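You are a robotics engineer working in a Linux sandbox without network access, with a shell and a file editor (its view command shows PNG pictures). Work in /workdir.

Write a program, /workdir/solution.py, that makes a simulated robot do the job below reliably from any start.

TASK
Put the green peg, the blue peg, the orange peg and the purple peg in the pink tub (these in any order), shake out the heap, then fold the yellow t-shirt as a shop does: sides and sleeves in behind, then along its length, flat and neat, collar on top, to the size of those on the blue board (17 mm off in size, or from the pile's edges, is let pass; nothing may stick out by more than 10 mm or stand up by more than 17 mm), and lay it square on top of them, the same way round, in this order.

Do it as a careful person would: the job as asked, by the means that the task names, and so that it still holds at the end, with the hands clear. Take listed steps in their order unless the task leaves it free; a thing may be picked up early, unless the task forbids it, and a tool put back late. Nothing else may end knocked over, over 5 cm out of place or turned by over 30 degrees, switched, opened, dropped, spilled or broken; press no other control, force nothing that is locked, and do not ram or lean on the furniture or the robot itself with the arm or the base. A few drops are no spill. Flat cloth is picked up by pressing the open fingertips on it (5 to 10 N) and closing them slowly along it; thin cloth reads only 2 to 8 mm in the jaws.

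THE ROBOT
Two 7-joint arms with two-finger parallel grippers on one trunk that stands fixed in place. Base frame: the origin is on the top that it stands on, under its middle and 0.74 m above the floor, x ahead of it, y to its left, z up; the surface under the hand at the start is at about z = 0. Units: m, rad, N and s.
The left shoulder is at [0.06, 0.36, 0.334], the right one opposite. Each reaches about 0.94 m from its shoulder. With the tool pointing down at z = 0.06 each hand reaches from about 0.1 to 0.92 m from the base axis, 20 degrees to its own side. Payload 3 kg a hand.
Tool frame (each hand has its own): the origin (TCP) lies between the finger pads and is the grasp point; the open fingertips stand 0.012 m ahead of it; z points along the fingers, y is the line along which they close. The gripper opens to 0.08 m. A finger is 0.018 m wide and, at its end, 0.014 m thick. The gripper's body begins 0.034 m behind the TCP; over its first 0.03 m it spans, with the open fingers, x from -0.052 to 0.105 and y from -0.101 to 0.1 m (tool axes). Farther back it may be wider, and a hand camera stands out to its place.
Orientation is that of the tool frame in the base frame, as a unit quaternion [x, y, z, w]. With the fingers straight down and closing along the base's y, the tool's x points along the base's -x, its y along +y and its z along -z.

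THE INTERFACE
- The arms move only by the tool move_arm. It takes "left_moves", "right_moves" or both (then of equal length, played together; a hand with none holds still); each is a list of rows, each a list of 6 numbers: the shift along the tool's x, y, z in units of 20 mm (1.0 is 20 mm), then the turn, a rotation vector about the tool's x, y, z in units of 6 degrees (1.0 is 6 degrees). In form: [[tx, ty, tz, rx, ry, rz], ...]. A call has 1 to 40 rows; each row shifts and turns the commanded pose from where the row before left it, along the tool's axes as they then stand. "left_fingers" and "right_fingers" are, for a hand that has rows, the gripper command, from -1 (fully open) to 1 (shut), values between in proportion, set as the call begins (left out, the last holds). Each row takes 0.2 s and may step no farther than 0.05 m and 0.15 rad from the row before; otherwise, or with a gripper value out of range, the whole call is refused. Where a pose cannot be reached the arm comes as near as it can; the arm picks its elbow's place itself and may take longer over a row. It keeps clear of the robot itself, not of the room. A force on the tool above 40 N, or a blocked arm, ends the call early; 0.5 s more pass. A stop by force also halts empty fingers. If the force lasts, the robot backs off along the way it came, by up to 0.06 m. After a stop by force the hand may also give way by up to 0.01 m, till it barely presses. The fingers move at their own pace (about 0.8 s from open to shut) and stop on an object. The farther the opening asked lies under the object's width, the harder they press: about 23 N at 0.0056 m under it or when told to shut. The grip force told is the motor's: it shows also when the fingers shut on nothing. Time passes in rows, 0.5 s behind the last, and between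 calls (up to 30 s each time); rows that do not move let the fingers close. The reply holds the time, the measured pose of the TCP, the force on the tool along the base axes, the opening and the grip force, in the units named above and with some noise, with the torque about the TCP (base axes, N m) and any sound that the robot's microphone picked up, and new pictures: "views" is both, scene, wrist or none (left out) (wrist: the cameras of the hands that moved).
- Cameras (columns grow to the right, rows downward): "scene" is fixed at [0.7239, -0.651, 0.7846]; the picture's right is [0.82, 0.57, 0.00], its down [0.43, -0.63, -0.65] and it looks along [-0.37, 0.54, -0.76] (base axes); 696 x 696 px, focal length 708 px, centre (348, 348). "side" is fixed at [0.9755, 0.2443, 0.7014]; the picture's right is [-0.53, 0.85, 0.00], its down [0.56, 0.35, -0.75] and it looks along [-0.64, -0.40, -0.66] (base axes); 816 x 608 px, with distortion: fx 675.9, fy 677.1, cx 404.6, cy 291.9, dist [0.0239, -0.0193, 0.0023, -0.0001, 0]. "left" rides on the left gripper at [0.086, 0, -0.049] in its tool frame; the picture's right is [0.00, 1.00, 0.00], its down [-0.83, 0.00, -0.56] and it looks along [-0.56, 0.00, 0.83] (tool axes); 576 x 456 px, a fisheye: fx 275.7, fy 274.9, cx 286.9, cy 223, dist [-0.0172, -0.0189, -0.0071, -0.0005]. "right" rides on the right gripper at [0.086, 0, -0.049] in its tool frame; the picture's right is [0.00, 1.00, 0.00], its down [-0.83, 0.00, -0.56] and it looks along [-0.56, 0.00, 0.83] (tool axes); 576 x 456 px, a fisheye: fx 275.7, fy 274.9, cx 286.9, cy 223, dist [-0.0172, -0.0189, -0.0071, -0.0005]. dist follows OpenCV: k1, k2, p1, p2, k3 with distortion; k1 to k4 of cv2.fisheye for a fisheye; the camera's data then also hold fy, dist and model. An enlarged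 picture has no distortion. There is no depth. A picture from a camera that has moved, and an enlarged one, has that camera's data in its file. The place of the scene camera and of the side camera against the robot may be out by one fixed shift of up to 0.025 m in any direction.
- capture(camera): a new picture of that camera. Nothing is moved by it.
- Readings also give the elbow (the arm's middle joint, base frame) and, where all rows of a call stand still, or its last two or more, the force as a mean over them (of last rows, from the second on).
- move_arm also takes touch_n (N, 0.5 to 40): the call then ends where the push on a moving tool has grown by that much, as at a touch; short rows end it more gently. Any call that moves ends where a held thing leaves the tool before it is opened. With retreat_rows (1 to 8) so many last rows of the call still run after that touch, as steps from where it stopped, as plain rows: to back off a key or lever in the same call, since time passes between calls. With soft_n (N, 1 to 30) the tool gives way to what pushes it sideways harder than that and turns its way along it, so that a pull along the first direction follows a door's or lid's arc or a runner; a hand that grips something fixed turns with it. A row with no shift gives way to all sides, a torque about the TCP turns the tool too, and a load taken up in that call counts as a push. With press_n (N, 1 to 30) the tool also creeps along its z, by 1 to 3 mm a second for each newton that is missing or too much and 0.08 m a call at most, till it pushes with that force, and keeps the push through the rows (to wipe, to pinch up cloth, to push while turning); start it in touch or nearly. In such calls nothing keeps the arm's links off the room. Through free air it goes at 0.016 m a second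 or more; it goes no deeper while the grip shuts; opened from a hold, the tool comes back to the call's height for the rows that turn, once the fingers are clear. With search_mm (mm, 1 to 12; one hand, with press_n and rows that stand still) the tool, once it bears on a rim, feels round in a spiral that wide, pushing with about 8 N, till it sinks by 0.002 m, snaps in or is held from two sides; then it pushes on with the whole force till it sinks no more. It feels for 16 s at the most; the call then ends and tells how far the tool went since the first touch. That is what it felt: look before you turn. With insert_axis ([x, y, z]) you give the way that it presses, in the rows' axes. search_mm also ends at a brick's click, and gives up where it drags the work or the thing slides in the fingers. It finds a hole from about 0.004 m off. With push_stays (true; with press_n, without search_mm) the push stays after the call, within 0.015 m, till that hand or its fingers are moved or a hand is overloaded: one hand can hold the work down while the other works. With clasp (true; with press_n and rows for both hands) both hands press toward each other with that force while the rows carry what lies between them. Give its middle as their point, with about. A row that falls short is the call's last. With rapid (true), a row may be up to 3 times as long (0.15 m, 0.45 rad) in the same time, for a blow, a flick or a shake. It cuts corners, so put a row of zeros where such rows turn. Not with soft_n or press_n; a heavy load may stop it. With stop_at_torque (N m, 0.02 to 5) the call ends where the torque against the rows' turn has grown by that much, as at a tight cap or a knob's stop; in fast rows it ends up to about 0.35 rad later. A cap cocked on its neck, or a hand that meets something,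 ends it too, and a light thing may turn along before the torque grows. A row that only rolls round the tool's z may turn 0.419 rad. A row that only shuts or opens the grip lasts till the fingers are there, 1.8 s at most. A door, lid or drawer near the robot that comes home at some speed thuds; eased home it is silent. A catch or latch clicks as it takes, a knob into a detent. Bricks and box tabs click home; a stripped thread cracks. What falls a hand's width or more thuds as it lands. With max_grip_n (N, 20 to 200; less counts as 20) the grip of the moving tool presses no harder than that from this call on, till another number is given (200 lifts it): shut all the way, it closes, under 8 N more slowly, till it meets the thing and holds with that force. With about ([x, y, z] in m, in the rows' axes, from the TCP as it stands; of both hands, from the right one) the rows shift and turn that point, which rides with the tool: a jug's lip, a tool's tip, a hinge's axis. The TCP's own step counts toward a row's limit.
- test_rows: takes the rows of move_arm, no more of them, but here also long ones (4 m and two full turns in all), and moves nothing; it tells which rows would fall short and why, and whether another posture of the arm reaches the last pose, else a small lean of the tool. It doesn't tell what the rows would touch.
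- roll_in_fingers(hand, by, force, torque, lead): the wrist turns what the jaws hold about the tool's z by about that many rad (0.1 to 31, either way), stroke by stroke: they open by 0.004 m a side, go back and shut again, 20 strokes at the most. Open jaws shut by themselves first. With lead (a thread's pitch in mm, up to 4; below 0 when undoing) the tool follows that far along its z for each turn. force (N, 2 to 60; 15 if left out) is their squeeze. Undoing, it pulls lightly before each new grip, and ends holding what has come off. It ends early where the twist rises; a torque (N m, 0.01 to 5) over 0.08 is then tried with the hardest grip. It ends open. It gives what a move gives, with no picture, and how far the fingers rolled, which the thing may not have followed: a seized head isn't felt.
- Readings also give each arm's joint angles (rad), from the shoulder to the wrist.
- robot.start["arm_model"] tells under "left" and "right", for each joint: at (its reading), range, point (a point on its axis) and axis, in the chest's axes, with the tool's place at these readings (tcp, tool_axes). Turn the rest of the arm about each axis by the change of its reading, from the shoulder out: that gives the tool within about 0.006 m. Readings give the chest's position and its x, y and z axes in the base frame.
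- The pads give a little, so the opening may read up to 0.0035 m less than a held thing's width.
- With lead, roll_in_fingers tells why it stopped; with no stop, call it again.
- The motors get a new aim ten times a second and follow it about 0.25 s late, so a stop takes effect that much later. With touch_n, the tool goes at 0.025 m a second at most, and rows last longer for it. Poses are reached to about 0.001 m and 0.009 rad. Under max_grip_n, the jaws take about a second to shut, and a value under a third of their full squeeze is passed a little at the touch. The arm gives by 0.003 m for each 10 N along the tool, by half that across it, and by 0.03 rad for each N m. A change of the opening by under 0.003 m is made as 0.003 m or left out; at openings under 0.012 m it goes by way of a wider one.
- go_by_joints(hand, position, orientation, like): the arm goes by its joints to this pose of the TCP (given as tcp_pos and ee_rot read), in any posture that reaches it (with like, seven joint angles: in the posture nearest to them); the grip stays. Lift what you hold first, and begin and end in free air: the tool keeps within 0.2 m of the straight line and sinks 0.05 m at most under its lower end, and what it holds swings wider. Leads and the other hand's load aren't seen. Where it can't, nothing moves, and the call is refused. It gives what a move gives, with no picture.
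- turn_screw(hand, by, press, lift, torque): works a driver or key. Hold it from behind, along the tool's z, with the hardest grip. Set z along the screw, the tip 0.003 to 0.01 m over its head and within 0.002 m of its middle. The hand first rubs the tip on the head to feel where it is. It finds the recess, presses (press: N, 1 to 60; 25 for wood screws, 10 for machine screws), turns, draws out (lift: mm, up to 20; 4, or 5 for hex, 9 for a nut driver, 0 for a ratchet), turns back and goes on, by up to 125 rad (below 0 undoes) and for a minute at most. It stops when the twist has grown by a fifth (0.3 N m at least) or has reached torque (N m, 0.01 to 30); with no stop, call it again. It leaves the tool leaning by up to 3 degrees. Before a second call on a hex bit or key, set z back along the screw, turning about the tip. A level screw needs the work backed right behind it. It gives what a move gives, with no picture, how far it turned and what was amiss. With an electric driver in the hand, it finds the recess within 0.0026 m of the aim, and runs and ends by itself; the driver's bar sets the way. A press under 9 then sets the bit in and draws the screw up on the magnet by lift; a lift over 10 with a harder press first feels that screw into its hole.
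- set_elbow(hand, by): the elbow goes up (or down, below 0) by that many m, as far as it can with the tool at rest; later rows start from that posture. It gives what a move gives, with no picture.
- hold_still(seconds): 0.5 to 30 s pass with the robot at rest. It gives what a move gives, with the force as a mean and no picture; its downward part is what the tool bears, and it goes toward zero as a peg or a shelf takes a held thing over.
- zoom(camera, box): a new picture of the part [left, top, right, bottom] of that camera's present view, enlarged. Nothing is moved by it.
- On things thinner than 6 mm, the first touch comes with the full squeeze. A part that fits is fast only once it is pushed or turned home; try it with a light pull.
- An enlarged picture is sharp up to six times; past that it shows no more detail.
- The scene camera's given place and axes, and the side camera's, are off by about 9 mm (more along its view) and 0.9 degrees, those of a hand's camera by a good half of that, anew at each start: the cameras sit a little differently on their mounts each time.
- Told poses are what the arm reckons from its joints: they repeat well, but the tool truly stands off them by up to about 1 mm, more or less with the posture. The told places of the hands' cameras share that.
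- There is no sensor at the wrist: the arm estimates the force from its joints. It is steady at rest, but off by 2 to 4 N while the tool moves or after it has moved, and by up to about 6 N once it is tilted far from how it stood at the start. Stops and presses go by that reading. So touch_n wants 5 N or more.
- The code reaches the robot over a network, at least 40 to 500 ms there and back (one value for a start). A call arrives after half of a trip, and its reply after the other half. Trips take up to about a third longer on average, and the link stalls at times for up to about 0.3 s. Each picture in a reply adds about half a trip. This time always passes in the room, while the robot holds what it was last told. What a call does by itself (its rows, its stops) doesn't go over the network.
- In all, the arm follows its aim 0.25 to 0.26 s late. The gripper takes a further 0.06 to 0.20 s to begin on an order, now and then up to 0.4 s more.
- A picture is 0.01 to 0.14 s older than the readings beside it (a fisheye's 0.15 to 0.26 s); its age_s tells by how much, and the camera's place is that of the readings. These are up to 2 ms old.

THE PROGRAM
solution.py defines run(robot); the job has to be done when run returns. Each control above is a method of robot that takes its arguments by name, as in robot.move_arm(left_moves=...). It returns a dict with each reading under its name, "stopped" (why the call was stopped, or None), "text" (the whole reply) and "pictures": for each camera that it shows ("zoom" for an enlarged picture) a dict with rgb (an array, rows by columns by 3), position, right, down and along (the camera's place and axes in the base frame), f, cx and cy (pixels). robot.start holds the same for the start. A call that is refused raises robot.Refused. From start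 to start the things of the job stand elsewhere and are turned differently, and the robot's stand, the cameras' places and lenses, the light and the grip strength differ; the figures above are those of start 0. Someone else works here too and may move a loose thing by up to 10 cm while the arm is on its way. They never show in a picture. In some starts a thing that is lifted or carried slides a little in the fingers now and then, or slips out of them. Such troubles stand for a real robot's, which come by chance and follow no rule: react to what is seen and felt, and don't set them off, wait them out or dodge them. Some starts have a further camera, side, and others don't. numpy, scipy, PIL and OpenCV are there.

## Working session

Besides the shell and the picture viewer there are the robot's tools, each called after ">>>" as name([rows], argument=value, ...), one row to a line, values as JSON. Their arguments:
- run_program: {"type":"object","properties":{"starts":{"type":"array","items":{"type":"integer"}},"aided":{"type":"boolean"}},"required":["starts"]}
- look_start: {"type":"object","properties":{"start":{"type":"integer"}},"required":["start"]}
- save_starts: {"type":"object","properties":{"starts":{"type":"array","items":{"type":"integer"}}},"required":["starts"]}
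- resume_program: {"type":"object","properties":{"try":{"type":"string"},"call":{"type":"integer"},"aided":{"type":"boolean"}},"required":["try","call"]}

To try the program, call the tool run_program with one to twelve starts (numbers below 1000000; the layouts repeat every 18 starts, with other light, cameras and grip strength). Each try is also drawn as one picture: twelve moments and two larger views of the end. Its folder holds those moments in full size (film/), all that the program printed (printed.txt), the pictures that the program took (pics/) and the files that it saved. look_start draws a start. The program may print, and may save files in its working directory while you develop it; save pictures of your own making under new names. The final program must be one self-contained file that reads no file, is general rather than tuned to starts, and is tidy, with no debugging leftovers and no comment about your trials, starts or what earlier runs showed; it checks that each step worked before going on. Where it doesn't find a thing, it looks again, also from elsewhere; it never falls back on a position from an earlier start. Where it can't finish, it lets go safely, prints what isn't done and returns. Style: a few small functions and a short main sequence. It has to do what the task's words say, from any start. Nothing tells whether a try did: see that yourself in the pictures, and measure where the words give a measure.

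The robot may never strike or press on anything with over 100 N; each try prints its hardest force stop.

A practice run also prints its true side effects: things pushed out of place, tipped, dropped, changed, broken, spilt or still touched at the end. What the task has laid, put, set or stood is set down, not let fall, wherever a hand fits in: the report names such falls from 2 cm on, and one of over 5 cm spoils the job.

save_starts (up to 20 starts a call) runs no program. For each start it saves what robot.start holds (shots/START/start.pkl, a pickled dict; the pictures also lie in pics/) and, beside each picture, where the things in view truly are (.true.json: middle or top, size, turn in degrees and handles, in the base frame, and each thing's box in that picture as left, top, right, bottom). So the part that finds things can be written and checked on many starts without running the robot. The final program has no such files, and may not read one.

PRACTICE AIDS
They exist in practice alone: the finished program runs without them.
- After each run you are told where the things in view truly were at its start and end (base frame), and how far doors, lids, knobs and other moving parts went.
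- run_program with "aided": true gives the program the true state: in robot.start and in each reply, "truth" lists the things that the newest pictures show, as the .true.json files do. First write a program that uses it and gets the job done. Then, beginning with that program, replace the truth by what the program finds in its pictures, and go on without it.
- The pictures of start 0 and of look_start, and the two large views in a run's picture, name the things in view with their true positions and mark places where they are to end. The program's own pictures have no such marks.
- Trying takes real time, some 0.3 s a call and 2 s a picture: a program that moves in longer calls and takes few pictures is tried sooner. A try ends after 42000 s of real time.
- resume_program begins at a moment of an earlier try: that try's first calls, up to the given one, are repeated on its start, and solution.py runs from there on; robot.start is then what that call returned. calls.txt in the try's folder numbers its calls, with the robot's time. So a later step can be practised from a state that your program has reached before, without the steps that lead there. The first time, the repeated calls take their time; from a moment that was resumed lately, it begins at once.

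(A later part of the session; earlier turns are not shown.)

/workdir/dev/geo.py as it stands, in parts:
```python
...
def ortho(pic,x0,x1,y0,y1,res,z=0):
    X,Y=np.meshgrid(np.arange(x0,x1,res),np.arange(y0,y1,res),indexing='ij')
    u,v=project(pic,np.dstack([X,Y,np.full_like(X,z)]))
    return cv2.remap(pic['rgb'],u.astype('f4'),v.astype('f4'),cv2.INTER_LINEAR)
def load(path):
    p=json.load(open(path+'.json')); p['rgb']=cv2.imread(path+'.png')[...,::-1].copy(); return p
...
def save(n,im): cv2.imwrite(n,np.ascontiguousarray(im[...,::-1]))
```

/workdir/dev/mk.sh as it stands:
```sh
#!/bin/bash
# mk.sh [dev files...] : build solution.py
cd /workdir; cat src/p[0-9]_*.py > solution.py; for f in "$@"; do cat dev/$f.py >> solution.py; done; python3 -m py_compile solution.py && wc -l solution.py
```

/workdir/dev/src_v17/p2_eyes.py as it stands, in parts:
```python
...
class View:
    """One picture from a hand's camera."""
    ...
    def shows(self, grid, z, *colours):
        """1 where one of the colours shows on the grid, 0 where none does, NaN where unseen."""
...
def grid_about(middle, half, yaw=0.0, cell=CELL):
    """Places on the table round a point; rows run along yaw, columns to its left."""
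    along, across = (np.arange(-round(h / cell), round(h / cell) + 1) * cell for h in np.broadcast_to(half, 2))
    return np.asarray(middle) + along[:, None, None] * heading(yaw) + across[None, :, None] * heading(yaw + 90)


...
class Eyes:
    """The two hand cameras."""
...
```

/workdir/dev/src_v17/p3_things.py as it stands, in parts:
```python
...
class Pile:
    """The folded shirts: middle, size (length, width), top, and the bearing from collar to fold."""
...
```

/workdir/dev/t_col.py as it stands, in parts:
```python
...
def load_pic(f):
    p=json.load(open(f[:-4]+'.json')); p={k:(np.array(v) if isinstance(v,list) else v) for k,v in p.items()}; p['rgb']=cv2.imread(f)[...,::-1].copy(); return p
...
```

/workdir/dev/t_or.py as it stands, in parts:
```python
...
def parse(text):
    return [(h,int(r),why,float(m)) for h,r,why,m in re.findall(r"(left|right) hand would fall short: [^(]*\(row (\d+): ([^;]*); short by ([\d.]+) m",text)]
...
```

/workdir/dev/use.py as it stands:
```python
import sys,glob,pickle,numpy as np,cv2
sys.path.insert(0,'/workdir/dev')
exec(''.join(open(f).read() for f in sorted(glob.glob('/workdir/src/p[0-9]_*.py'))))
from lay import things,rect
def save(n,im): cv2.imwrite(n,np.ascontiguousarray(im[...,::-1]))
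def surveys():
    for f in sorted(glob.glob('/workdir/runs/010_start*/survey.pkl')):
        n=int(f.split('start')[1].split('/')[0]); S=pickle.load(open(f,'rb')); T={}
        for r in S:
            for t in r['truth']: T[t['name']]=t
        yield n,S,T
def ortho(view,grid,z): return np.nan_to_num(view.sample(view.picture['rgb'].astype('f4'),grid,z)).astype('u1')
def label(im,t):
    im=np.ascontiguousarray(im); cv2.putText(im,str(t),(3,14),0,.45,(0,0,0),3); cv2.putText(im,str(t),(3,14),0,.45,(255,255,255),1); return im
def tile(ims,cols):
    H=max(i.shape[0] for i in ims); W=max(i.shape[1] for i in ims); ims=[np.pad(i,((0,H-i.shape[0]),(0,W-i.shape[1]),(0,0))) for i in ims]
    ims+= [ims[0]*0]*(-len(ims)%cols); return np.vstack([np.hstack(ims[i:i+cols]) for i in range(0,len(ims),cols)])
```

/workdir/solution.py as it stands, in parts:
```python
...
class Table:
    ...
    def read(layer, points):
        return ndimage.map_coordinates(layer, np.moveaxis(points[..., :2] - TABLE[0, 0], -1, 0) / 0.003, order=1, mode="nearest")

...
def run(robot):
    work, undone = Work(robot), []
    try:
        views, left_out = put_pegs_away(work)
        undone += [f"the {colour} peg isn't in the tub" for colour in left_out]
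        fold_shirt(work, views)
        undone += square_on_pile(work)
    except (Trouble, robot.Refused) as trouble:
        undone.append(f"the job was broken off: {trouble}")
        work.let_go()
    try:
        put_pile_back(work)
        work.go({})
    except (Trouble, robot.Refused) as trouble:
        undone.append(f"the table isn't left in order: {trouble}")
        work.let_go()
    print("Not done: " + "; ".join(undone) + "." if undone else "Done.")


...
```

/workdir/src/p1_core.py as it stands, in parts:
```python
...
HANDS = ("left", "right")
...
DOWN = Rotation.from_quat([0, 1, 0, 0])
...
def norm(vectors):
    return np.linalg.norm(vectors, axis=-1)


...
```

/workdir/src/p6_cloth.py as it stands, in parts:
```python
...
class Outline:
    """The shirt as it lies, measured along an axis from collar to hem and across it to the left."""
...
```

View /workdir/dev/v/a.jpg

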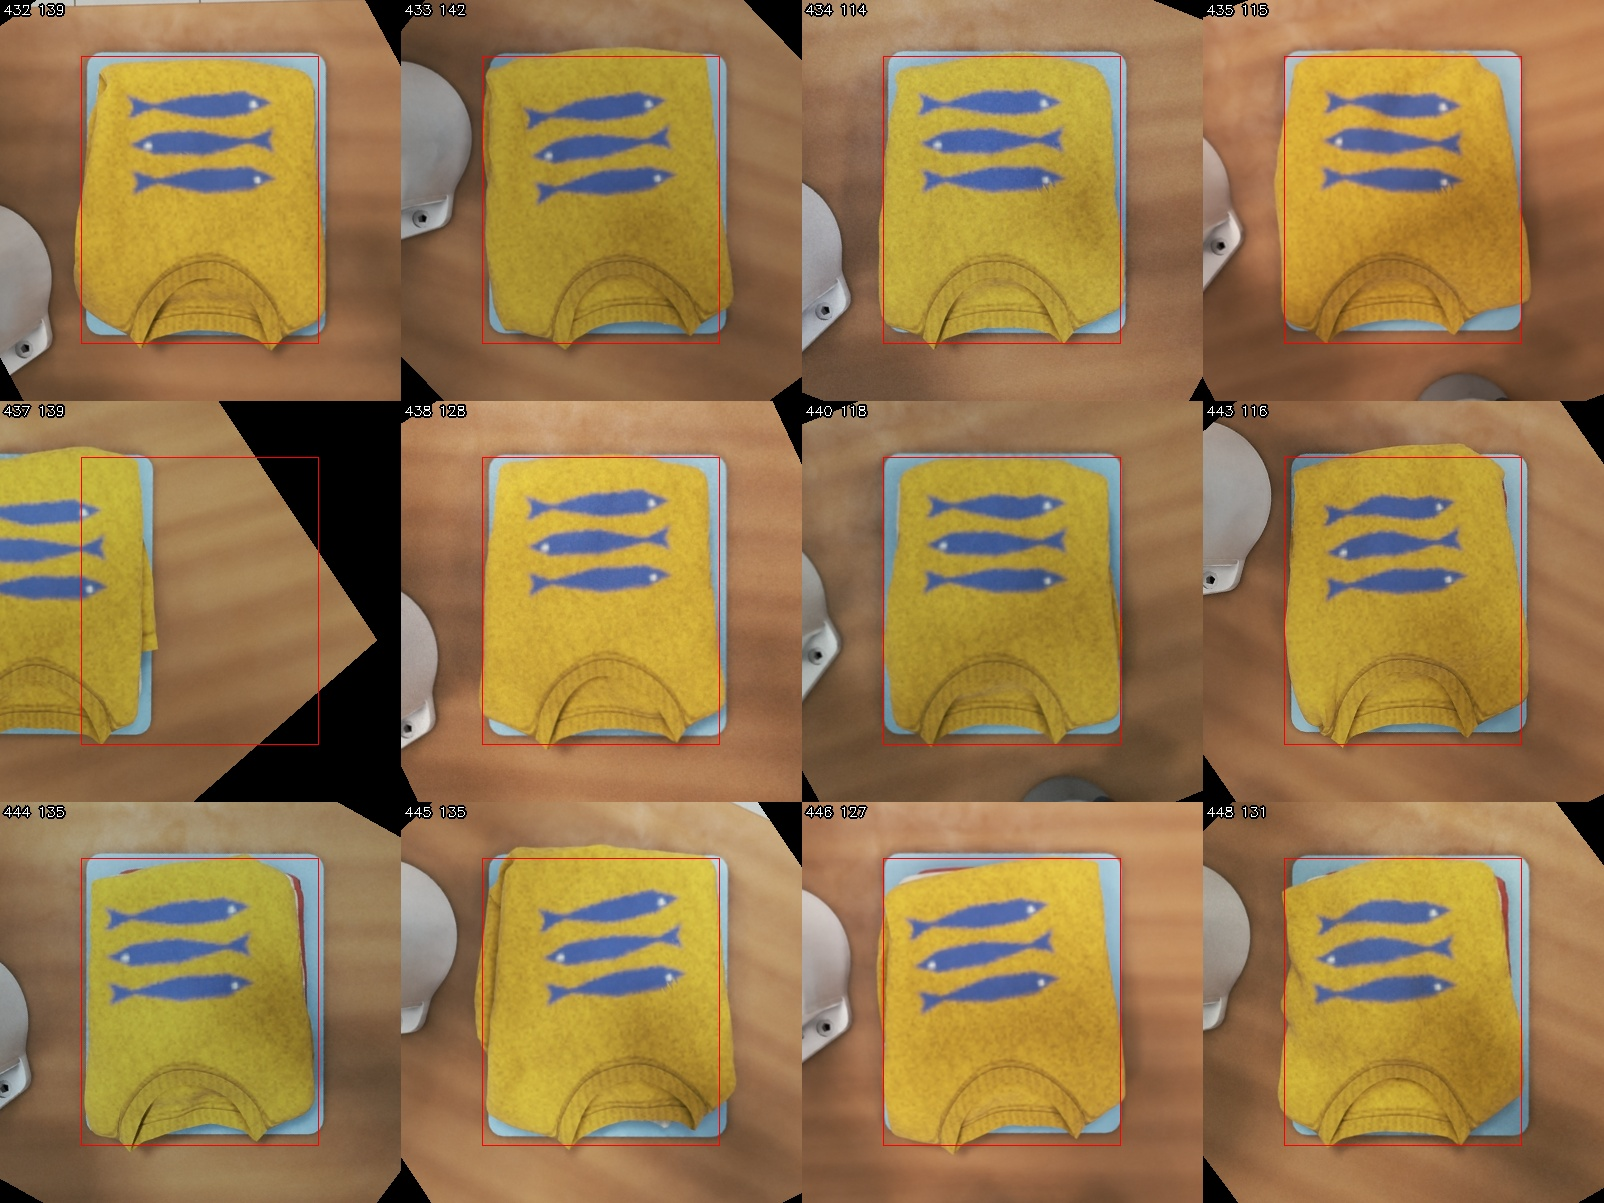

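```bash
cd /workdir; cp -r src dev/src_v17_run040; grep -n "except (Trouble, robot.Refused) as trouble" src/*.py; python - <<'E'
import glob
for f in glob.glob('/workdir/src/p6*.py'):
    s=open(f).read()
    s=s.replace("""    except (Trouble, robot.Refused) as trouble:
        undone.append(f"the job was broken off""","""    except Exception as trouble:  # whatever the cause, the hands must let go
        undone.append(f"the job was broken off""")
    s=s.replace("""    except (Trouble, robot.Refused) as trouble:
        undone.append(f"the table isn't left""","""    except Exception as trouble:
        undone.append(f"the table isn't left""")
    open(f,'w').write(s)
E
bash dev/mk.sh; tail -22 solution.py; wc -l solution.py; python -c "import ast;ast.parse(open('solution.py').read());import solution;print('ok')"; python -m pyflakes solution.py 2>&1 | head; grep -n "open(\|pickle\|truth\|import " solution.py
```

```text
src/p6_cloth.py:538:    except (Trouble, robot.Refused) as trouble:
src/p6_cloth.py:544:    except (Trouble, robot.Refused) as trouble:
1435 solution.py
            work.let_go()
            put_pile_back(work)
    raise Trouble("the shirt isn't folded and on the pile")


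def run(robot):
    work, undone = Work(robot), []
    try:
        views, left_out = put_pegs_away(work)
        undone += [f"the {colour} peg isn't in the tub" for colour in left_out]
        fold_shirt(work, views)
        undone += square_on_pile(work)
    except Exception as trouble:  # whatever the cause, the hands must let go
        undone.append(f"the job was broken off: {trouble}")
        work.let_go()
    try:
        put_pile_back(work)
        work.go({})
    except Exception as trouble:
        undone.append(f"the table isn't left in order: {trouble}")
        work.let_go()
    print("Not done: " + "; ".join(undone) + "." if undone else "Done.")
1435 solution.py
ok
python3.13: No module named pyflakes
6:import copy
7:import itertools
8:import re
9:from collections import namedtuple
10:from contextlib import suppress
12:import cv2
13:import numpy as np
14:from scipy import ndimage
15:from scipy.optimize import least_squares
16:from scipy.spatial.transform import Rotation
```

>>> run_program(starts=[454,457,459,460,465,467,455,461,464,458,463,451])

```text
start 454: the program ran to its end; ended at 352 s after 125 calls; force stops 0; side effects: none; picture: runs/041_start454/film.png
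truly, at the start (base frame, m): green peg middle [0.561, -0.073, 0.009], turned 160.0 degrees; tub top [0.527, -0.421, 0.004], turned 135.0 degrees; blue peg middle [0.469, 0.011, 0.009], turned 123.0 degrees; orange peg middle [0.413, 0.098, 0.009], turned 134.0 degrees; purple peg middle [0.42, -0.09, 0.009], turned 149.0 degrees; yellow t-shirt middle [0.427, -0.616, 0.032], its own corners (two of the hem, then the upper outer ends) [[0.479, -0.556, 0.001], [0.434, -0.613, 0.001], [0.321, -0.582, 0.001], [0.521, -0.63, 0.001]], the middle of its top edge [0.352, -0.66, 0.005], 21% lying open; pink tub middle [0.527, -0.421, 0.028], turned 135.0 degrees
truly, at the end (base frame, m): green peg middle [0.504, -0.413, 0.013], turned 90.0 degrees; tub top [0.527, -0.421, 0.004], turned 135.0 degrees; blue peg middle [0.543, -0.42, 0.013], turned 90.0 degrees; orange peg middle [0.525, -0.44, 0.03], turned 179.0 degrees; purple peg middle [0.526, -0.403, 0.03], turned -179.0 degrees; yellow t-shirt middle [0.18, 0.143, 0.062], its own corners (two of the hem, then the upper outer ends) [[0.128, 0.096, 0.053], [0.104, 0.121, 0.054], [0.145, 0.138, 0.058], [0.127, 0.148, 0.065]], the middle of its top edge [0.077, 0.087, 0.051], 28% lying open; pink tub middle [0.527, -0.421, 0.028], turned 135.0 degrees
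truly, parts that move: brown carton back bottom flap turns from 90 (shut) to 0 (open) degrees: 0 at the start, 0 to 0 on the way, 0 at the end; brown carton back wall turns from 90 (shut) to 0 (open) degrees: 178 at the start, 178 to 178 on the way, 178 at the end
Done.

start 457: the program ran to its end; ended at 352 s after 120 calls; force stops 0; side effects: none; picture: runs/041_start457/film.png
truly, at the start (base frame, m): green peg middle [0.62, 0.026, 0.009], turned 127.0 degrees; tub top [0.55, -0.322, 0.004], turned 112.0 degrees; blue peg middle [0.553, 0.105, 0.009], turned 122.0 degrees; orange peg middle [0.452, 0.165, 0.009], turned 126.0 degrees; purple peg middle [0.519, -0.095, 0.009], turned -120.0 degrees; yellow t-shirt middle [0.499, -0.512, 0.032], its own corners (two of the hem, then the upper outer ends) [[0.555, -0.455, 0.001], [0.507, -0.51, 0.001], [0.396, -0.473, 0.001], [0.592, -0.531, 0.001]], the middle of its top edge [0.422, -0.553, 0.005], 20% lying open; pink tub middle [0.55, -0.322, 0.028], turned 112.0 degrees
truly, at the end (base frame, m): green peg middle [0.53, -0.319, 0.013], turned 66.0 degrees; tub top [0.55, -0.322, 0.004], turned 112.0 degrees; blue peg middle [0.566, -0.329, 0.013], turned 67.0 degrees; orange peg middle [0.542, -0.337, 0.03], turned 157.0 degrees; purple peg middle [0.557, -0.307, 0.03], turned 157.0 degrees; yellow t-shirt middle [0.277, 0.249, 0.062], its own corners (two of the hem, then the upper outer ends) [[0.253, 0.156, 0.054], [0.213, 0.206, 0.052], [0.25, 0.225, 0.065], [0.243, 0.252, 0.068]], the middle of its top edge [0.186, 0.18, 0.053], 27% lying open; pink tub middle [0.55, -0.322, 0.028], turned 112.0 degrees
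Done.

start 459: the program ran to its end; ended at 397 s after 149 calls; force stops 0; side effects: none; picture: runs/041_start459/film.png
truly, at the start (base frame, m): green peg middle [0.625, 0.013, 0.009], turned 131.0 degrees; tub top [0.568, -0.315, 0.004], turned 124.0 degrees; blue peg middle [0.534, 0.085, 0.009], turned 171.0 degrees; orange peg middle [0.48, 0.149, 0.009], turned 146.0 degrees; purple peg middle [0.496, -0.135, 0.009], turned 49.0 degrees; yellow t-shirt middle [0.499, -0.551, 0.032], its own corners (two of the hem, then the upper outer ends) [[0.536, -0.481, 0.001], [0.505, -0.548, 0.001], [0.388, -0.543, 0.001], [0.593, -0.544, 0.001]], the middle of its top edge [0.436, -0.612, 0.005], 21% lying open; pink tub middle [0.568, -0.315, 0.028], turned 124.0 degrees
truly, at the end (base frame, m): green peg middle [0.552, -0.304, 0.013], turned 78.0 degrees; tub top [0.568, -0.315, 0.004], turned 124.0 degrees; blue peg middle [0.584, -0.317, 0.013], turned -103.0 degrees; orange peg middle [0.566, -0.333, 0.03], turned 170.0 degrees; purple peg middle [0.568, -0.299, 0.03], turned -14.0 degrees; yellow t-shirt middle [0.263, 0.284, 0.062], its own corners (two of the hem, then the upper outer ends) [[0.234, 0.217, 0.054], [0.173, 0.241, 0.054], [0.245, 0.261, 0.055], [0.209, 0.274, 0.065]], the middle of its top edge [0.179, 0.207, 0.051], 27% lying open; pink tub middle [0.568, -0.315, 0.028], turned 124.0 degrees
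truly, parts that move: brown carton back bottom flap turns from 90 (shut) to 0 (open) degrees: 0 at the start, 0 to 0 on the way, 0 at the end; brown carton back wall turns from 90 (shut) to 0 (open) degrees: 178 at the start, 178 to 178 on the way, 178 at the end
Done.

start 460: the program ran to its end; ended at 406 s after 120 calls; force stops 0; side effects: none; picture: runs/041_start460/film.png
truly, at the start (base frame, m): green peg middle [0.634, 0.022, 0.009], turned 121.0 degrees; tub top [0.548, -0.318, 0.004], turned 153.0 degrees; blue peg middle [0.563, 0.077, 0.009], turned 146.0 degrees; orange peg middle [0.465, 0.151, 0.009], turned 137.0 degrees; purple peg middle [0.494, -0.081, 0.009], turned 10.0 degrees; yellow t-shirt middle [0.487, -0.534, 0.032], its own corners (two of the hem, then the upper outer ends) [[0.528, -0.466, 0.001], [0.493, -0.53, 0.001], [0.377, -0.518, 0.001], [0.582, -0.532, 0.001]], the middle of its top edge [0.421, -0.59, 0.005], 21% lying open; pink tub middle [0.548, -0.318, 0.028], turned 153.0 degrees
truly, at the end (base frame, m): green peg middle [0.545, -0.297, 0.013], turned -161.0 degrees; tub top [0.548, -0.318, 0.004], turned 153.0 degrees; blue peg middle [0.555, -0.332, 0.013], turned -162.0 degrees; orange peg middle [0.528, -0.323, 0.03], turned 108.0 degrees; purple peg middle [0.563, -0.31, 0.03], turned -72.0 degrees; yellow t-shirt middle [0.244, 0.195, 0.063], its own corners (two of the hem, then the upper outer ends) [[0.221, 0.094, 0.052], [0.163, 0.169, 0.052], [0.223, 0.168, 0.055], [0.21, 0.188, 0.073]], the middle of its top edge [0.147, 0.133, 0.051], 28% lying open; pink tub middle [0.548, -0.318, 0.028], turned 153.0 degrees
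Not done: the shirt is 18 mm off the size of the others.

start 465: the program ran to its end; ended at 428 s after 139 calls; force stops 0; side effects: none; picture: runs/041_start465/film.png
truly, at the start (base frame, m): green peg middle [0.628, 0.001, 0.009], turned 135.0 degrees; tub top [0.558, -0.326, 0.004], turned 143.0 degrees; blue peg middle [0.546, 0.091, 0.009], turned 165.0 degrees; orange peg middle [0.478, 0.146, 0.009], turned 132.0 degrees; purple peg middle [0.473, -0.023, 0.009], turned 51.0 degrees; yellow t-shirt middle [0.518, -0.57, 0.032], its own corners (two of the hem, then the upper outer ends) [[0.545, -0.496, 0.001], [0.524, -0.566, 0.001], [0.407, -0.577, 0.001], [0.611, -0.55, 0.001]], the middle of its top edge [0.464, -0.639, 0.005], 21% lying open; pink tub middle [0.558, -0.326, 0.028], turned 143.0 degrees; washing basin middle [0.795, -0.244, 0.03], turned 145.0 degrees
truly, at the end (base frame, m): green peg middle [0.54, -0.33, 0.013], turned 98.0 degrees; tub top [0.558, -0.326, 0.004], turned 143.0 degrees; blue peg middle [0.573, -0.326, 0.013], turned 97.0 degrees; orange peg middle [0.559, -0.347, 0.03], turned -171.0 degrees; purple peg middle [0.556, -0.31, 0.03], turned 8.0 degrees; yellow t-shirt middle [0.246, 0.23, 0.062], its own corners (two of the hem, then the upper outer ends) [[0.259, 0.16, 0.051], [0.172, 0.161, 0.052], [0.213, 0.195, 0.057], [0.217, 0.185, 0.069]], the middle of its top edge [0.218, 0.115, 0.051], 30% lying open; pink tub middle [0.558, -0.326, 0.028], turned 143.0 degrees
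truly, parts that move: brown carton back bottom flap turns from 90 (shut) to 0 (open) degrees: 0 at the start, 0 to 0 on the way, 0 at the end; brown carton front bottom flap turns from 90 (shut) to 0 (open) degrees: 0 at the start, 0 to 0 on the way, 0 at the end; brown carton left bottom flap turns from 90 (shut) to 0 (open) degrees: 0 at the start, 0 to 0 on the way, 0 at the end
Done.

start 467: the program ran to its end; ended at 434 s after 149 calls; force stops 0; side effects: none; picture: runs/041_start467/film.png
truly, at the start (base frame, m): green peg middle [0.629, 0.003, 0.009], turned 139.0 degrees; tub top [0.569, -0.323, 0.004], turned 146.0 degrees; blue peg middle [0.546, 0.092, 0.009], turned 144.0 degrees; orange peg middle [0.473, 0.163, 0.009], turned 125.0 degrees; purple peg middle [0.603, -0.031, 0.009], turned 139.0 degrees; yellow t-shirt middle [0.51, -0.549, 0.032], its own corners (two of the hem, then the upper outer ends) [[0.541, -0.476, 0.001], [0.516, -0.545, 0.001], [0.399, -0.549, 0.001], [0.604, -0.534, 0.001]], the middle of its top edge [0.452, -0.614, 0.005], 21% lying open; pink tub middle [0.569, -0.323, 0.028], turned 146.0 degrees
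truly, at the end (base frame, m): green peg middle [0.582, -0.321, 0.03], turned 101.0 degrees; tub top [0.569, -0.323, 0.004], turned 146.0 degrees; blue peg middle [0.566, -0.303, 0.013], turned -168.0 degrees; orange peg middle [0.572, -0.339, 0.013], turned -168.0 degrees; purple peg middle [0.549, -0.33, 0.03], turned 101.0 degrees; yellow t-shirt middle [0.209, 0.206, 0.061], its own corners (two of the hem, then the upper outer ends) [[0.14, 0.137, 0.051], [0.115, 0.192, 0.055], [0.188, 0.191, 0.059], [0.152, 0.211, 0.063]], the middle of its top edge [0.108, 0.157, 0.051], 27% lying open; pink tub middle [0.569, -0.323, 0.028], turned 146.0 degrees
truly, parts that move: brown carton back bottom flap turns from 90 (shut) to 0 (open) degrees: 0 at the start, 0 to 0 on the way, 0 at the end; brown carton front bottom flap turns from 90 (shut) to 0 (open) degrees: 0 at the start, 0 to 0 on the way, 0 at the end
Looking again: something is in the way of the green peg.
Done.

start 455: the program ran to its end; ended at 423 s after 139 calls; force stops 0; side effects: none; picture: runs/041_start455/film.png
truly, at the start (base frame, m): green peg middle [0.662, 0.051, 0.009], turned -7.0 degrees; tub top [0.366, -0.13, 0.004], turned 103.0 degrees; blue peg middle [0.653, 0.136, 0.009], turned 80.0 degrees; orange peg middle [0.647, 0.281, 0.009], turned 115.0 degrees; purple peg middle [0.489, 0.083, 0.009], turned 91.0 degrees; yellow t-shirt middle [0.194, -0.167, 0.032], its own corners (two of the hem, then the upper outer ends) [[0.274, -0.163, 0.001], [0.201, -0.17, 0.001], [0.144, -0.068, 0.001], [0.25, -0.244, 0.001]], the middle of its top edge [0.11, -0.145, 0.005], 21% lying open; washing basin middle [0.584, -0.163, 0.03], turned 97.0 degrees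; pink tub middle [0.366, -0.13, 0.028], turned 103.0 degrees
truly, at the end (base frame, m): green peg middle [0.379, -0.114, 0.013], turned -32.0 degrees; tub top [0.366, -0.13, 0.004], turned 103.0 degrees; blue peg middle [0.358, -0.144, 0.013], turned 148.0 degrees; orange peg middle [0.348, -0.123, 0.03], turned 57.0 degrees; purple peg middle [0.379, -0.139, 0.03], turned 59.0 degrees; yellow t-shirt middle [0.554, 0.562, 0.062], its own corners (two of the hem, then the upper outer ends) [[0.474, 0.532, 0.056], [0.483, 0.621, 0.053], [0.517, 0.553, 0.058], [0.51, 0.6, 0.068]], the middle of its top edge [0.442, 0.598, 0.051], 29% lying open; folded white t-shirt middle [0.543, 0.567, 0.039], turned 73.0 degrees; folded red t-shirt middle [0.545, 0.563, 0.018], turned 71.0 degrees; laundry board middle [0.545, 0.563, 0.004], turned 72.0 degrees
Done.

start 461: the program ran to its end; ended at 349 s after 118 calls; force stops 0; side effects: none; picture: runs/041_start461/film.png
truly, at the start (base frame, m): green peg middle [0.618, 0.0, 0.009], turned 135.0 degrees; tub top [0.564, -0.328, 0.004], turned 144.0 degrees; blue peg middle [0.539, 0.123, 0.009], turned 24.0 degrees; orange peg middle [0.481, -0.003, 0.009], turned -164.0 degrees; purple peg middle [0.523, -0.102, 0.009], turned 113.0 degrees; yellow t-shirt middle [0.49, -0.533, 0.032], its own corners (two of the hem, then the upper outer ends) [[0.514, -0.458, 0.001], [0.495, -0.528, 0.001], [0.38, -0.545, 0.001], [0.581, -0.509, 0.001]], the middle of its top edge [0.439, -0.604, 0.005], 21% lying open; pink tub middle [0.564, -0.328, 0.028], turned 144.0 degrees; washing basin middle [0.726, -0.218, 0.03], turned 136.0 degrees
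truly, at the end (base frame, m): green peg middle [0.559, -0.305, 0.013], turned -170.0 degrees; tub top [0.564, -0.328, 0.004], turned 144.0 degrees; blue peg middle [0.569, -0.336, 0.013], turned 9.0 degrees; orange peg middle [0.543, -0.33, 0.03], turned -81.0 degrees; purple peg middle [0.579, -0.32, 0.03], turned 100.0 degrees; yellow t-shirt middle [0.222, 0.221, 0.062], its own corners (two of the hem, then the upper outer ends) [[0.233, 0.149, 0.056], [0.146, 0.157, 0.052], [0.206, 0.178, 0.059], [0.185, 0.204, 0.07]], the middle of its top edge [0.189, 0.11, 0.051], 29% lying open; pink tub middle [0.564, -0.328, 0.028], turned 144.0 degrees
Done.

start 464: the program ran to its end; ended at 409 s after 125 calls; force stops 0; side effects: none; picture: runs/041_start464/film.png
truly, at the start (base frame, m): green peg middle [0.536, -0.06, 0.009], turned 125.0 degrees; tub top [0.494, -0.379, 0.004], turned 124.0 degrees; blue peg middle [0.481, 0.031, 0.009], turned 129.0 degrees; orange peg middle [0.395, 0.098, 0.009], turned 151.0 degrees; purple peg middle [0.494, -0.089, 0.009], turned 128.0 degrees; yellow t-shirt middle [0.437, -0.622, 0.032], its own corners (two of the hem, then the upper outer ends) [[0.492, -0.565, 0.001], [0.444, -0.62, 0.001], [0.333, -0.584, 0.001], [0.53, -0.641, 0.001]], the middle of its top edge [0.361, -0.664, 0.005], 21% lying open; pink tub middle [0.494, -0.379, 0.028], turned 124.0 degrees; washing basin middle [0.692, -0.261, 0.03], turned 135.0 degrees
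truly, at the end (base frame, m): green peg middle [0.474, -0.379, 0.013], turned 76.0 degrees; tub top [0.494, -0.379, 0.004], turned 124.0 degrees; blue peg middle [0.508, -0.391, 0.013], turned 76.0 degrees; orange peg middle [0.492, -0.396, 0.03], turned 169.0 degrees; purple peg middle [0.498, -0.366, 0.03], turned 168.0 degrees; yellow t-shirt middle [0.19, 0.193, 0.062], its own corners (two of the hem, then the upper outer ends) [[0.125, 0.124, 0.051], [0.091, 0.168, 0.054], [0.144, 0.196, 0.059], [0.151, 0.191, 0.069]], the middle of its top edge [0.102, 0.117, 0.051], 28% lying open; pink tub middle [0.494, -0.379, 0.028], turned 124.0 degrees
truly, parts that move: brown carton back bottom flap turns from 90 (shut) to 0 (open) degrees: 0 at the start, 0 to 0 on the way, 0 at the end; brown carton front bottom flap turns from 90 (shut) to 0 (open) degrees: 0 at the start, 0 to 0 on the way, 0 at the end; brown carton left bottom flap turns from 90 (shut) to 0 (open) degrees: 0 at the start, 0 to 0 on the way, 0 at the end
Done.

start 458: the program ran to its end; ended at 360 s after 116 calls; force stops 0; side effects: none; picture: runs/041_start458/film.png
truly, at the start (base frame, m): green peg middle [0.554, -0.034, 0.009], turned 163.0 degrees; tub top [0.528, -0.419, 0.004], turned 135.0 degrees; blue peg middle [0.456, 0.02, 0.009], turned 153.0 degrees; orange peg middle [0.405, 0.092, 0.009], turned -16.0 degrees; purple peg middle [0.406, -0.145, 0.009], turned 0.0 degrees; yellow t-shirt middle [0.464, -0.606, 0.032], its own corners (two of the hem, then the upper outer ends) [[0.518, -0.548, 0.001], [0.471, -0.604, 0.001], [0.359, -0.569, 0.001], [0.557, -0.623, 0.001]], the middle of its top edge [0.387, -0.648, 0.005], 21% lying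 open; pink tub middle [0.528, -0.419, 0.028], turned 135.0 degrees
truly, at the end (base frame, m): green peg middle [0.507, -0.419, 0.013], turned 89.0 degrees; tub top [0.528, -0.419, 0.004], turned 135.0 degrees; blue peg middle [0.542, -0.422, 0.013], turned 91.0 degrees; orange peg middle [0.534, -0.44, 0.03], turned -6.0 degrees; purple peg middle [0.525, -0.403, 0.03], turned 0.0 degrees; yellow t-shirt middle [0.176, 0.155, 0.063], its own corners (two of the hem, then the upper outer ends) [[0.11, 0.067, 0.052], [0.091, 0.136, 0.052], [0.143, 0.14, 0.057], [0.14, 0.162, 0.064]], the middle of its top edge [0.08, 0.105, 0.051], 26% lying open; pink tub middle [0.528, -0.419, 0.028], turned 135.0 degrees
Done.

start 463: the program ran to its end; ended at 454 s after 137 calls; force stops 0; side effects: none; picture: runs/041_start463/film.png
truly, at the start (base frame, m): green peg middle [0.635, 0.015, 0.009], turned 168.0 degrees; tub top [0.561, -0.334, 0.004], turned 138.0 degrees; blue peg middle [0.575, 0.07, 0.009], turned 82.0 degrees; orange peg middle [0.48, 0.144, 0.009], turned 126.0 degrees; purple peg middle [0.583, -0.033, 0.009], turned 155.0 degrees; yellow t-shirt middle [0.498, -0.54, 0.032], its own corners (two of the hem, then the upper outer ends) [[0.566, -0.501, 0.001], [0.505, -0.54, 0.001], [0.409, -0.474, 0.001], [0.581, -0.584, 0.001]], the middle of its top edge [0.412, -0.558, 0.005], 21% lying open; pink tub middle [0.561, -0.334, 0.028], turned 138.0 degrees; washing basin middle [0.726, -0.208, 0.03], turned 139.0 degrees
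truly, at the end (base frame, m): green peg middle [0.54, -0.336, 0.013], turned 90.0 degrees; tub top [0.561, -0.334, 0.004], turned 138.0 degrees; blue peg middle [0.577, -0.335, 0.013], turned 90.0 degrees; orange peg middle [0.566, -0.355, 0.03], turned 180.0 degrees; purple peg middle [0.561, -0.318, 0.03], turned 180.0 degrees; yellow t-shirt middle [0.241, 0.25, 0.061], its own corners (two of the hem, then the upper outer ends) [[0.269, 0.151, 0.054], [0.187, 0.172, 0.052], [0.225, 0.222, 0.058], [0.21, 0.242, 0.066]], the middle of its top edge [0.214, 0.134, 0.051], 28% lying open; pink tub middle [0.561, -0.334, 0.028], turned 138.0 degrees
Done.

start 451: the program ran to its end; ended at 396 s after 127 calls; force stops 0; side effects: none; picture: runs/041_start451/film.png
truly, at the start (base frame, m): green peg middle [0.619, 0.007, 0.009], turned 138.0 degrees; tub top [0.568, -0.321, 0.004], turned 136.0 degrees; blue peg middle [0.549, 0.101, 0.009], turned 73.0 degrees; orange peg middle [0.454, 0.172, 0.009], turned 146.0 degrees; purple peg middle [0.484, -0.02, 0.009], turned 153.0 degrees; yellow t-shirt middle [0.485, -0.524, 0.032], its own corners (two of the hem, then the upper outer ends) [[0.552, -0.481, 0.001], [0.492, -0.523, 0.001], [0.394, -0.46, 0.001], [0.57, -0.565, 0.001]], the middle of its top edge [0.4, -0.544, 0.005], 21% lying open; pink tub middle [0.568, -0.321, 0.028], turned 136.0 degrees; washing basin middle [0.732, -0.226, 0.03], turned 135.0 degrees
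truly, at the end (base frame, m): green peg middle [0.549, -0.315, 0.013], turned 92.0 degrees; tub top [0.568, -0.321, 0.004], turned 136.0 degrees; blue peg middle [0.586, -0.319, 0.013], turned 90.0 degrees; orange peg middle [0.567, -0.336, 0.03], turned 179.0 degrees; purple peg middle [0.573, -0.299, 0.03], turned -180.0 degrees; yellow t-shirt middle [0.213, 0.224, 0.061], its own corners (two of the hem, then the upper outer ends) [[0.206, 0.159, 0.051], [0.102, 0.218, 0.055], [0.2, 0.181, 0.058], [0.193, 0.184, 0.069]], the middle of its top edge [0.153, 0.121, 0.057], 31% lying open; pink tub middle [0.568, -0.321, 0.028], turned 136.0 degrees
Not done: the shirt is 22 mm off the size of the others.
```

```bash
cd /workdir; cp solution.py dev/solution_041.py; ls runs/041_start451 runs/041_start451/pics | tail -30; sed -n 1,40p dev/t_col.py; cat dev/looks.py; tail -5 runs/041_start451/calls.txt
```

```text
111_left.json
111_left.png
111_right.json
111_right.png
112_zoom.json
112_zoom.png
122_left.json
122_left.png
122_right.json
122_right.png
123_zoom.json
123_zoom.png
125_left.json
125_left.png
125_right.json
125_right.png
127_zoom.json
127_zoom.png
149_left.json
149_left.png
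149_right.json
149_right.png
151_zoom.json
151_zoom.png
160_left.json
160_left.png
160_right.json
160_right.png
161_zoom.json
161_zoom.png
from use import *
import json,os
def load_pic(f):
    p=json.load(open(f[:-4]+'.json')); p={k:(np.array(v) if isinstance(v,list) else v) for k,v in p.items()}; p['rgb']=cv2.imread(f)[...,::-1].copy(); return p
if __name__=='__main__':
  out=[]
  for d in sorted(glob.glob('/workdir/runs/0[123]*_start*')):
    for hand in HANDS:
        fs=[f for f in sorted(glob.glob(d+f'/pics/*_{hand}.png')) if not f.split('/')[-1].startswith('000')]
        if not fs: continue
        p=load_pic(fs[0])
        if abs(p['position'][2]-0.7)>0.01: continue
        e=Eyes(); v=View(e,hand,p,DOWN); old=e.table_colour[hand]
        c=v.sample(v.chroma,grid_about([0.3,0],[0.15,0.3],cell=0.005),0).reshape(-1,2)+old; c=c[~np.isnan(c[:,0])]
        new=np.median(c,0); frac=(norm(c-new)<0.1).mean()
        for _ in range(3): new2=np.median(c[norm(c-(new if _==0 else new2))<0.12],0)
        out.append((norm(new2-old),d[-12:],hand,old.round(2),new.round(2),new2.round(2),round(frac,2),len(c)))
  out.sort(key=lambda r:-r[0]); print(len(out))
  for r in out[:14]: print('%.3f'%r[0],*r[1:])
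  print('frac',sorted(r[6] for r in out)[:10], np.percentile([r[0] for r in out],[50,75,90]))
  N=np.array([r[5] for r in out]); print(N.min(0),N.max(0),N.mean(0))
from use import *
def load_look(f):
    pic,hand,q,err,tc,middle,truth=pickle.load(open(f,'rb')); e=Eyes(); e.error=err; e.table_colour=tc
    return View(e,hand,pic,Rotation.from_quat(q)),middle,truth
def looks(run): return [load_look(f) for f in sorted(glob.glob(f'/workdir/runs/{run}/look*.pkl'))]
123 379.0 s move_arm
124 384.6 s move_arm
125 389.9 s move_arm
126 390.2 s zoom
127 395.6 s move_arm
```

```bash
cd /workdir/dev; export OMP_NUM_THREADS=1; cat > t_tidy.py <<'E'
from t_col import *
# t_tidy.py cols which run... : zoom looks of tidy runs, in the frame of the pile; which = list of indices from the pile look
def zooms(run):
    d=f'/workdir/runs/{run}/pics'; out=[]; e=Eyes()
    for hand in HANDS: View(e,hand,load_pic([f for f in sorted(glob.glob(d+f'/*_{hand}.png')) if not f.split('/')[-1].startswith('000')][0]),DOWN)
    for f in sorted(glob.glob(d+'/*_zoom.png')):
        p=load_pic(f); n=int(f.split('/')[-1][:3])
        prev=[g for g in sorted(glob.glob(d+'/*_left.json')+glob.glob(d+'/*_right.json')) if int(g.split('/')[-1][:3])<n][-2:]
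        hand=min(prev,key=lambda g:norm(np.array(json.load(open(g))['position'])-p['position'])).split('_')[-1][:-5]
        out.append((n,View(e,hand,p,DOWN)))
    return out
def pile_of(v,before=None):
    return Pile([v],before)
if __name__=='__main__':
  ims=[]
  for run in sys.argv[3:]:
    zs=zooms(run); pile=None; last=0
    for i,(n,v) in enumerate(zs):
        if abs(v.picture['position'][2]-0.42)<0.01:
            try: q=Pile([v],pile)
            except Exception: continue
            y=v.shows(grid_about(q.middle,0.05),0.06,'yellow')
            if np.nanmean(y)<0.3: pile,last=q,i
            else: break
    after=[(n,v) for n,v in zs[last+1:]]
    if run.endswith('455'): after=after[:-1]
    for n,v in (after if sys.argv[2]=='all' else after[-1:]):
        c,y=pile.middle,pile.yaw
        g=grid_about(c,0.16,y,0.16/200); im=np.ascontiguousarray(ortho(v,g,0.066)[::-1,::-1]); s=200/0.16
        cv2.rectangle(im,(int(200-.0945*s),int(200-.1145*s)),(int(200+.0945*s),int(200+.1145*s)),(255,0,0),1)
        try:
            o=Outline(v,c,y,0.068); E=np.percentile([o.along,o.across],[0.02,99.98],1)-o.axes@c
            print(run,n,'u',(E[:,0]*1000).round(),'v',(E[:,1]*1000).round(),'size',((E[1]-E[0])*1000).round(),'pile',(pile.size*1000).round())
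        except Exception as x: print(run,n,x)
        ims.append(label(im,run[-3:]+' %d'%n))
  save('v/a.jpg',tile(ims,int(sys.argv[1])))
E
time python t_tidy.py 5 all $(cd ../runs; ls -d 041_start*)
```

```text
041_start451 151 u [-102.  138.] v [-102.  112.] size [240. 214.] pile [232. 192.]
041_start451 161 u [-122.  126.] v [-106.  110.] size [248. 216.] pile [232. 192.]
041_start454 156 u [-120.  112.] v [-90.  98.] size [232. 188.] pile [230. 190.]
041_start455 152 u [-114.  118.] v [-112.   90.] size [232. 202.] pile [226. 186.]
041_start455 164 u [-116.  116.] v [-104.   94.] size [232. 198.] pile [226. 186.]
041_start455 166 u [-116.  116.] v [-104.   94.] size [232. 198.] pile [226. 186.]
041_start457 150 u [-106.  114.] v [-86.  90.] size [220. 176.] pile [222. 182.]
041_start458 147 u [-116.  112.] v [-102.   94.] size [228. 196.] pile [232. 190.]
041_start459 160 u [-108.  118.] v [-88. 100.] size [226. 188.] pile [229. 188.]
041_start459 182 u [-114.  116.] v [-92.  96.] size [230. 188.] pile [229. 188.]
041_start460 154 u [-116.  110.] v [-102.  102.] size [226. 204.] pile [228. 186.]
041_start461 149 u [-118.  126.] v [-104.  100.] size [244. 204.] pile [234. 194.]
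041_start463 149 u [-98. 132.] v [-102.   94.] size [230. 196.] pile [228. 188.]
041_start463 173 u [-118.  124.] v [-102.   98.] size [242. 200.] pile [228. 188.]
041_start464 148 u [-86. 132.] v [-98. 100.] size [218. 198.] pile [230. 190.]
041_start464 158 u [-114.  124.] v [-94.  98.] size [238. 192.] pile [230. 190.]
041_start465 163 u [-118.  122.] v [-108.   94.] size [240. 202.] pile [228. 188.]
041_start465 173 u [-120.  120.] v [-104.   96.] size [240. 200.] pile [228. 188.]
041_start467 165 u [-98. 122.] v [-104.   88.] size [220. 192.] pile [226. 186.]
041_start467 184 u [-114.  116.] v [-100.   90.] size [230. 190.] pile [226. 186.]
real	0m8.644s
user	0m7.766s
sys	0m0.445s
```

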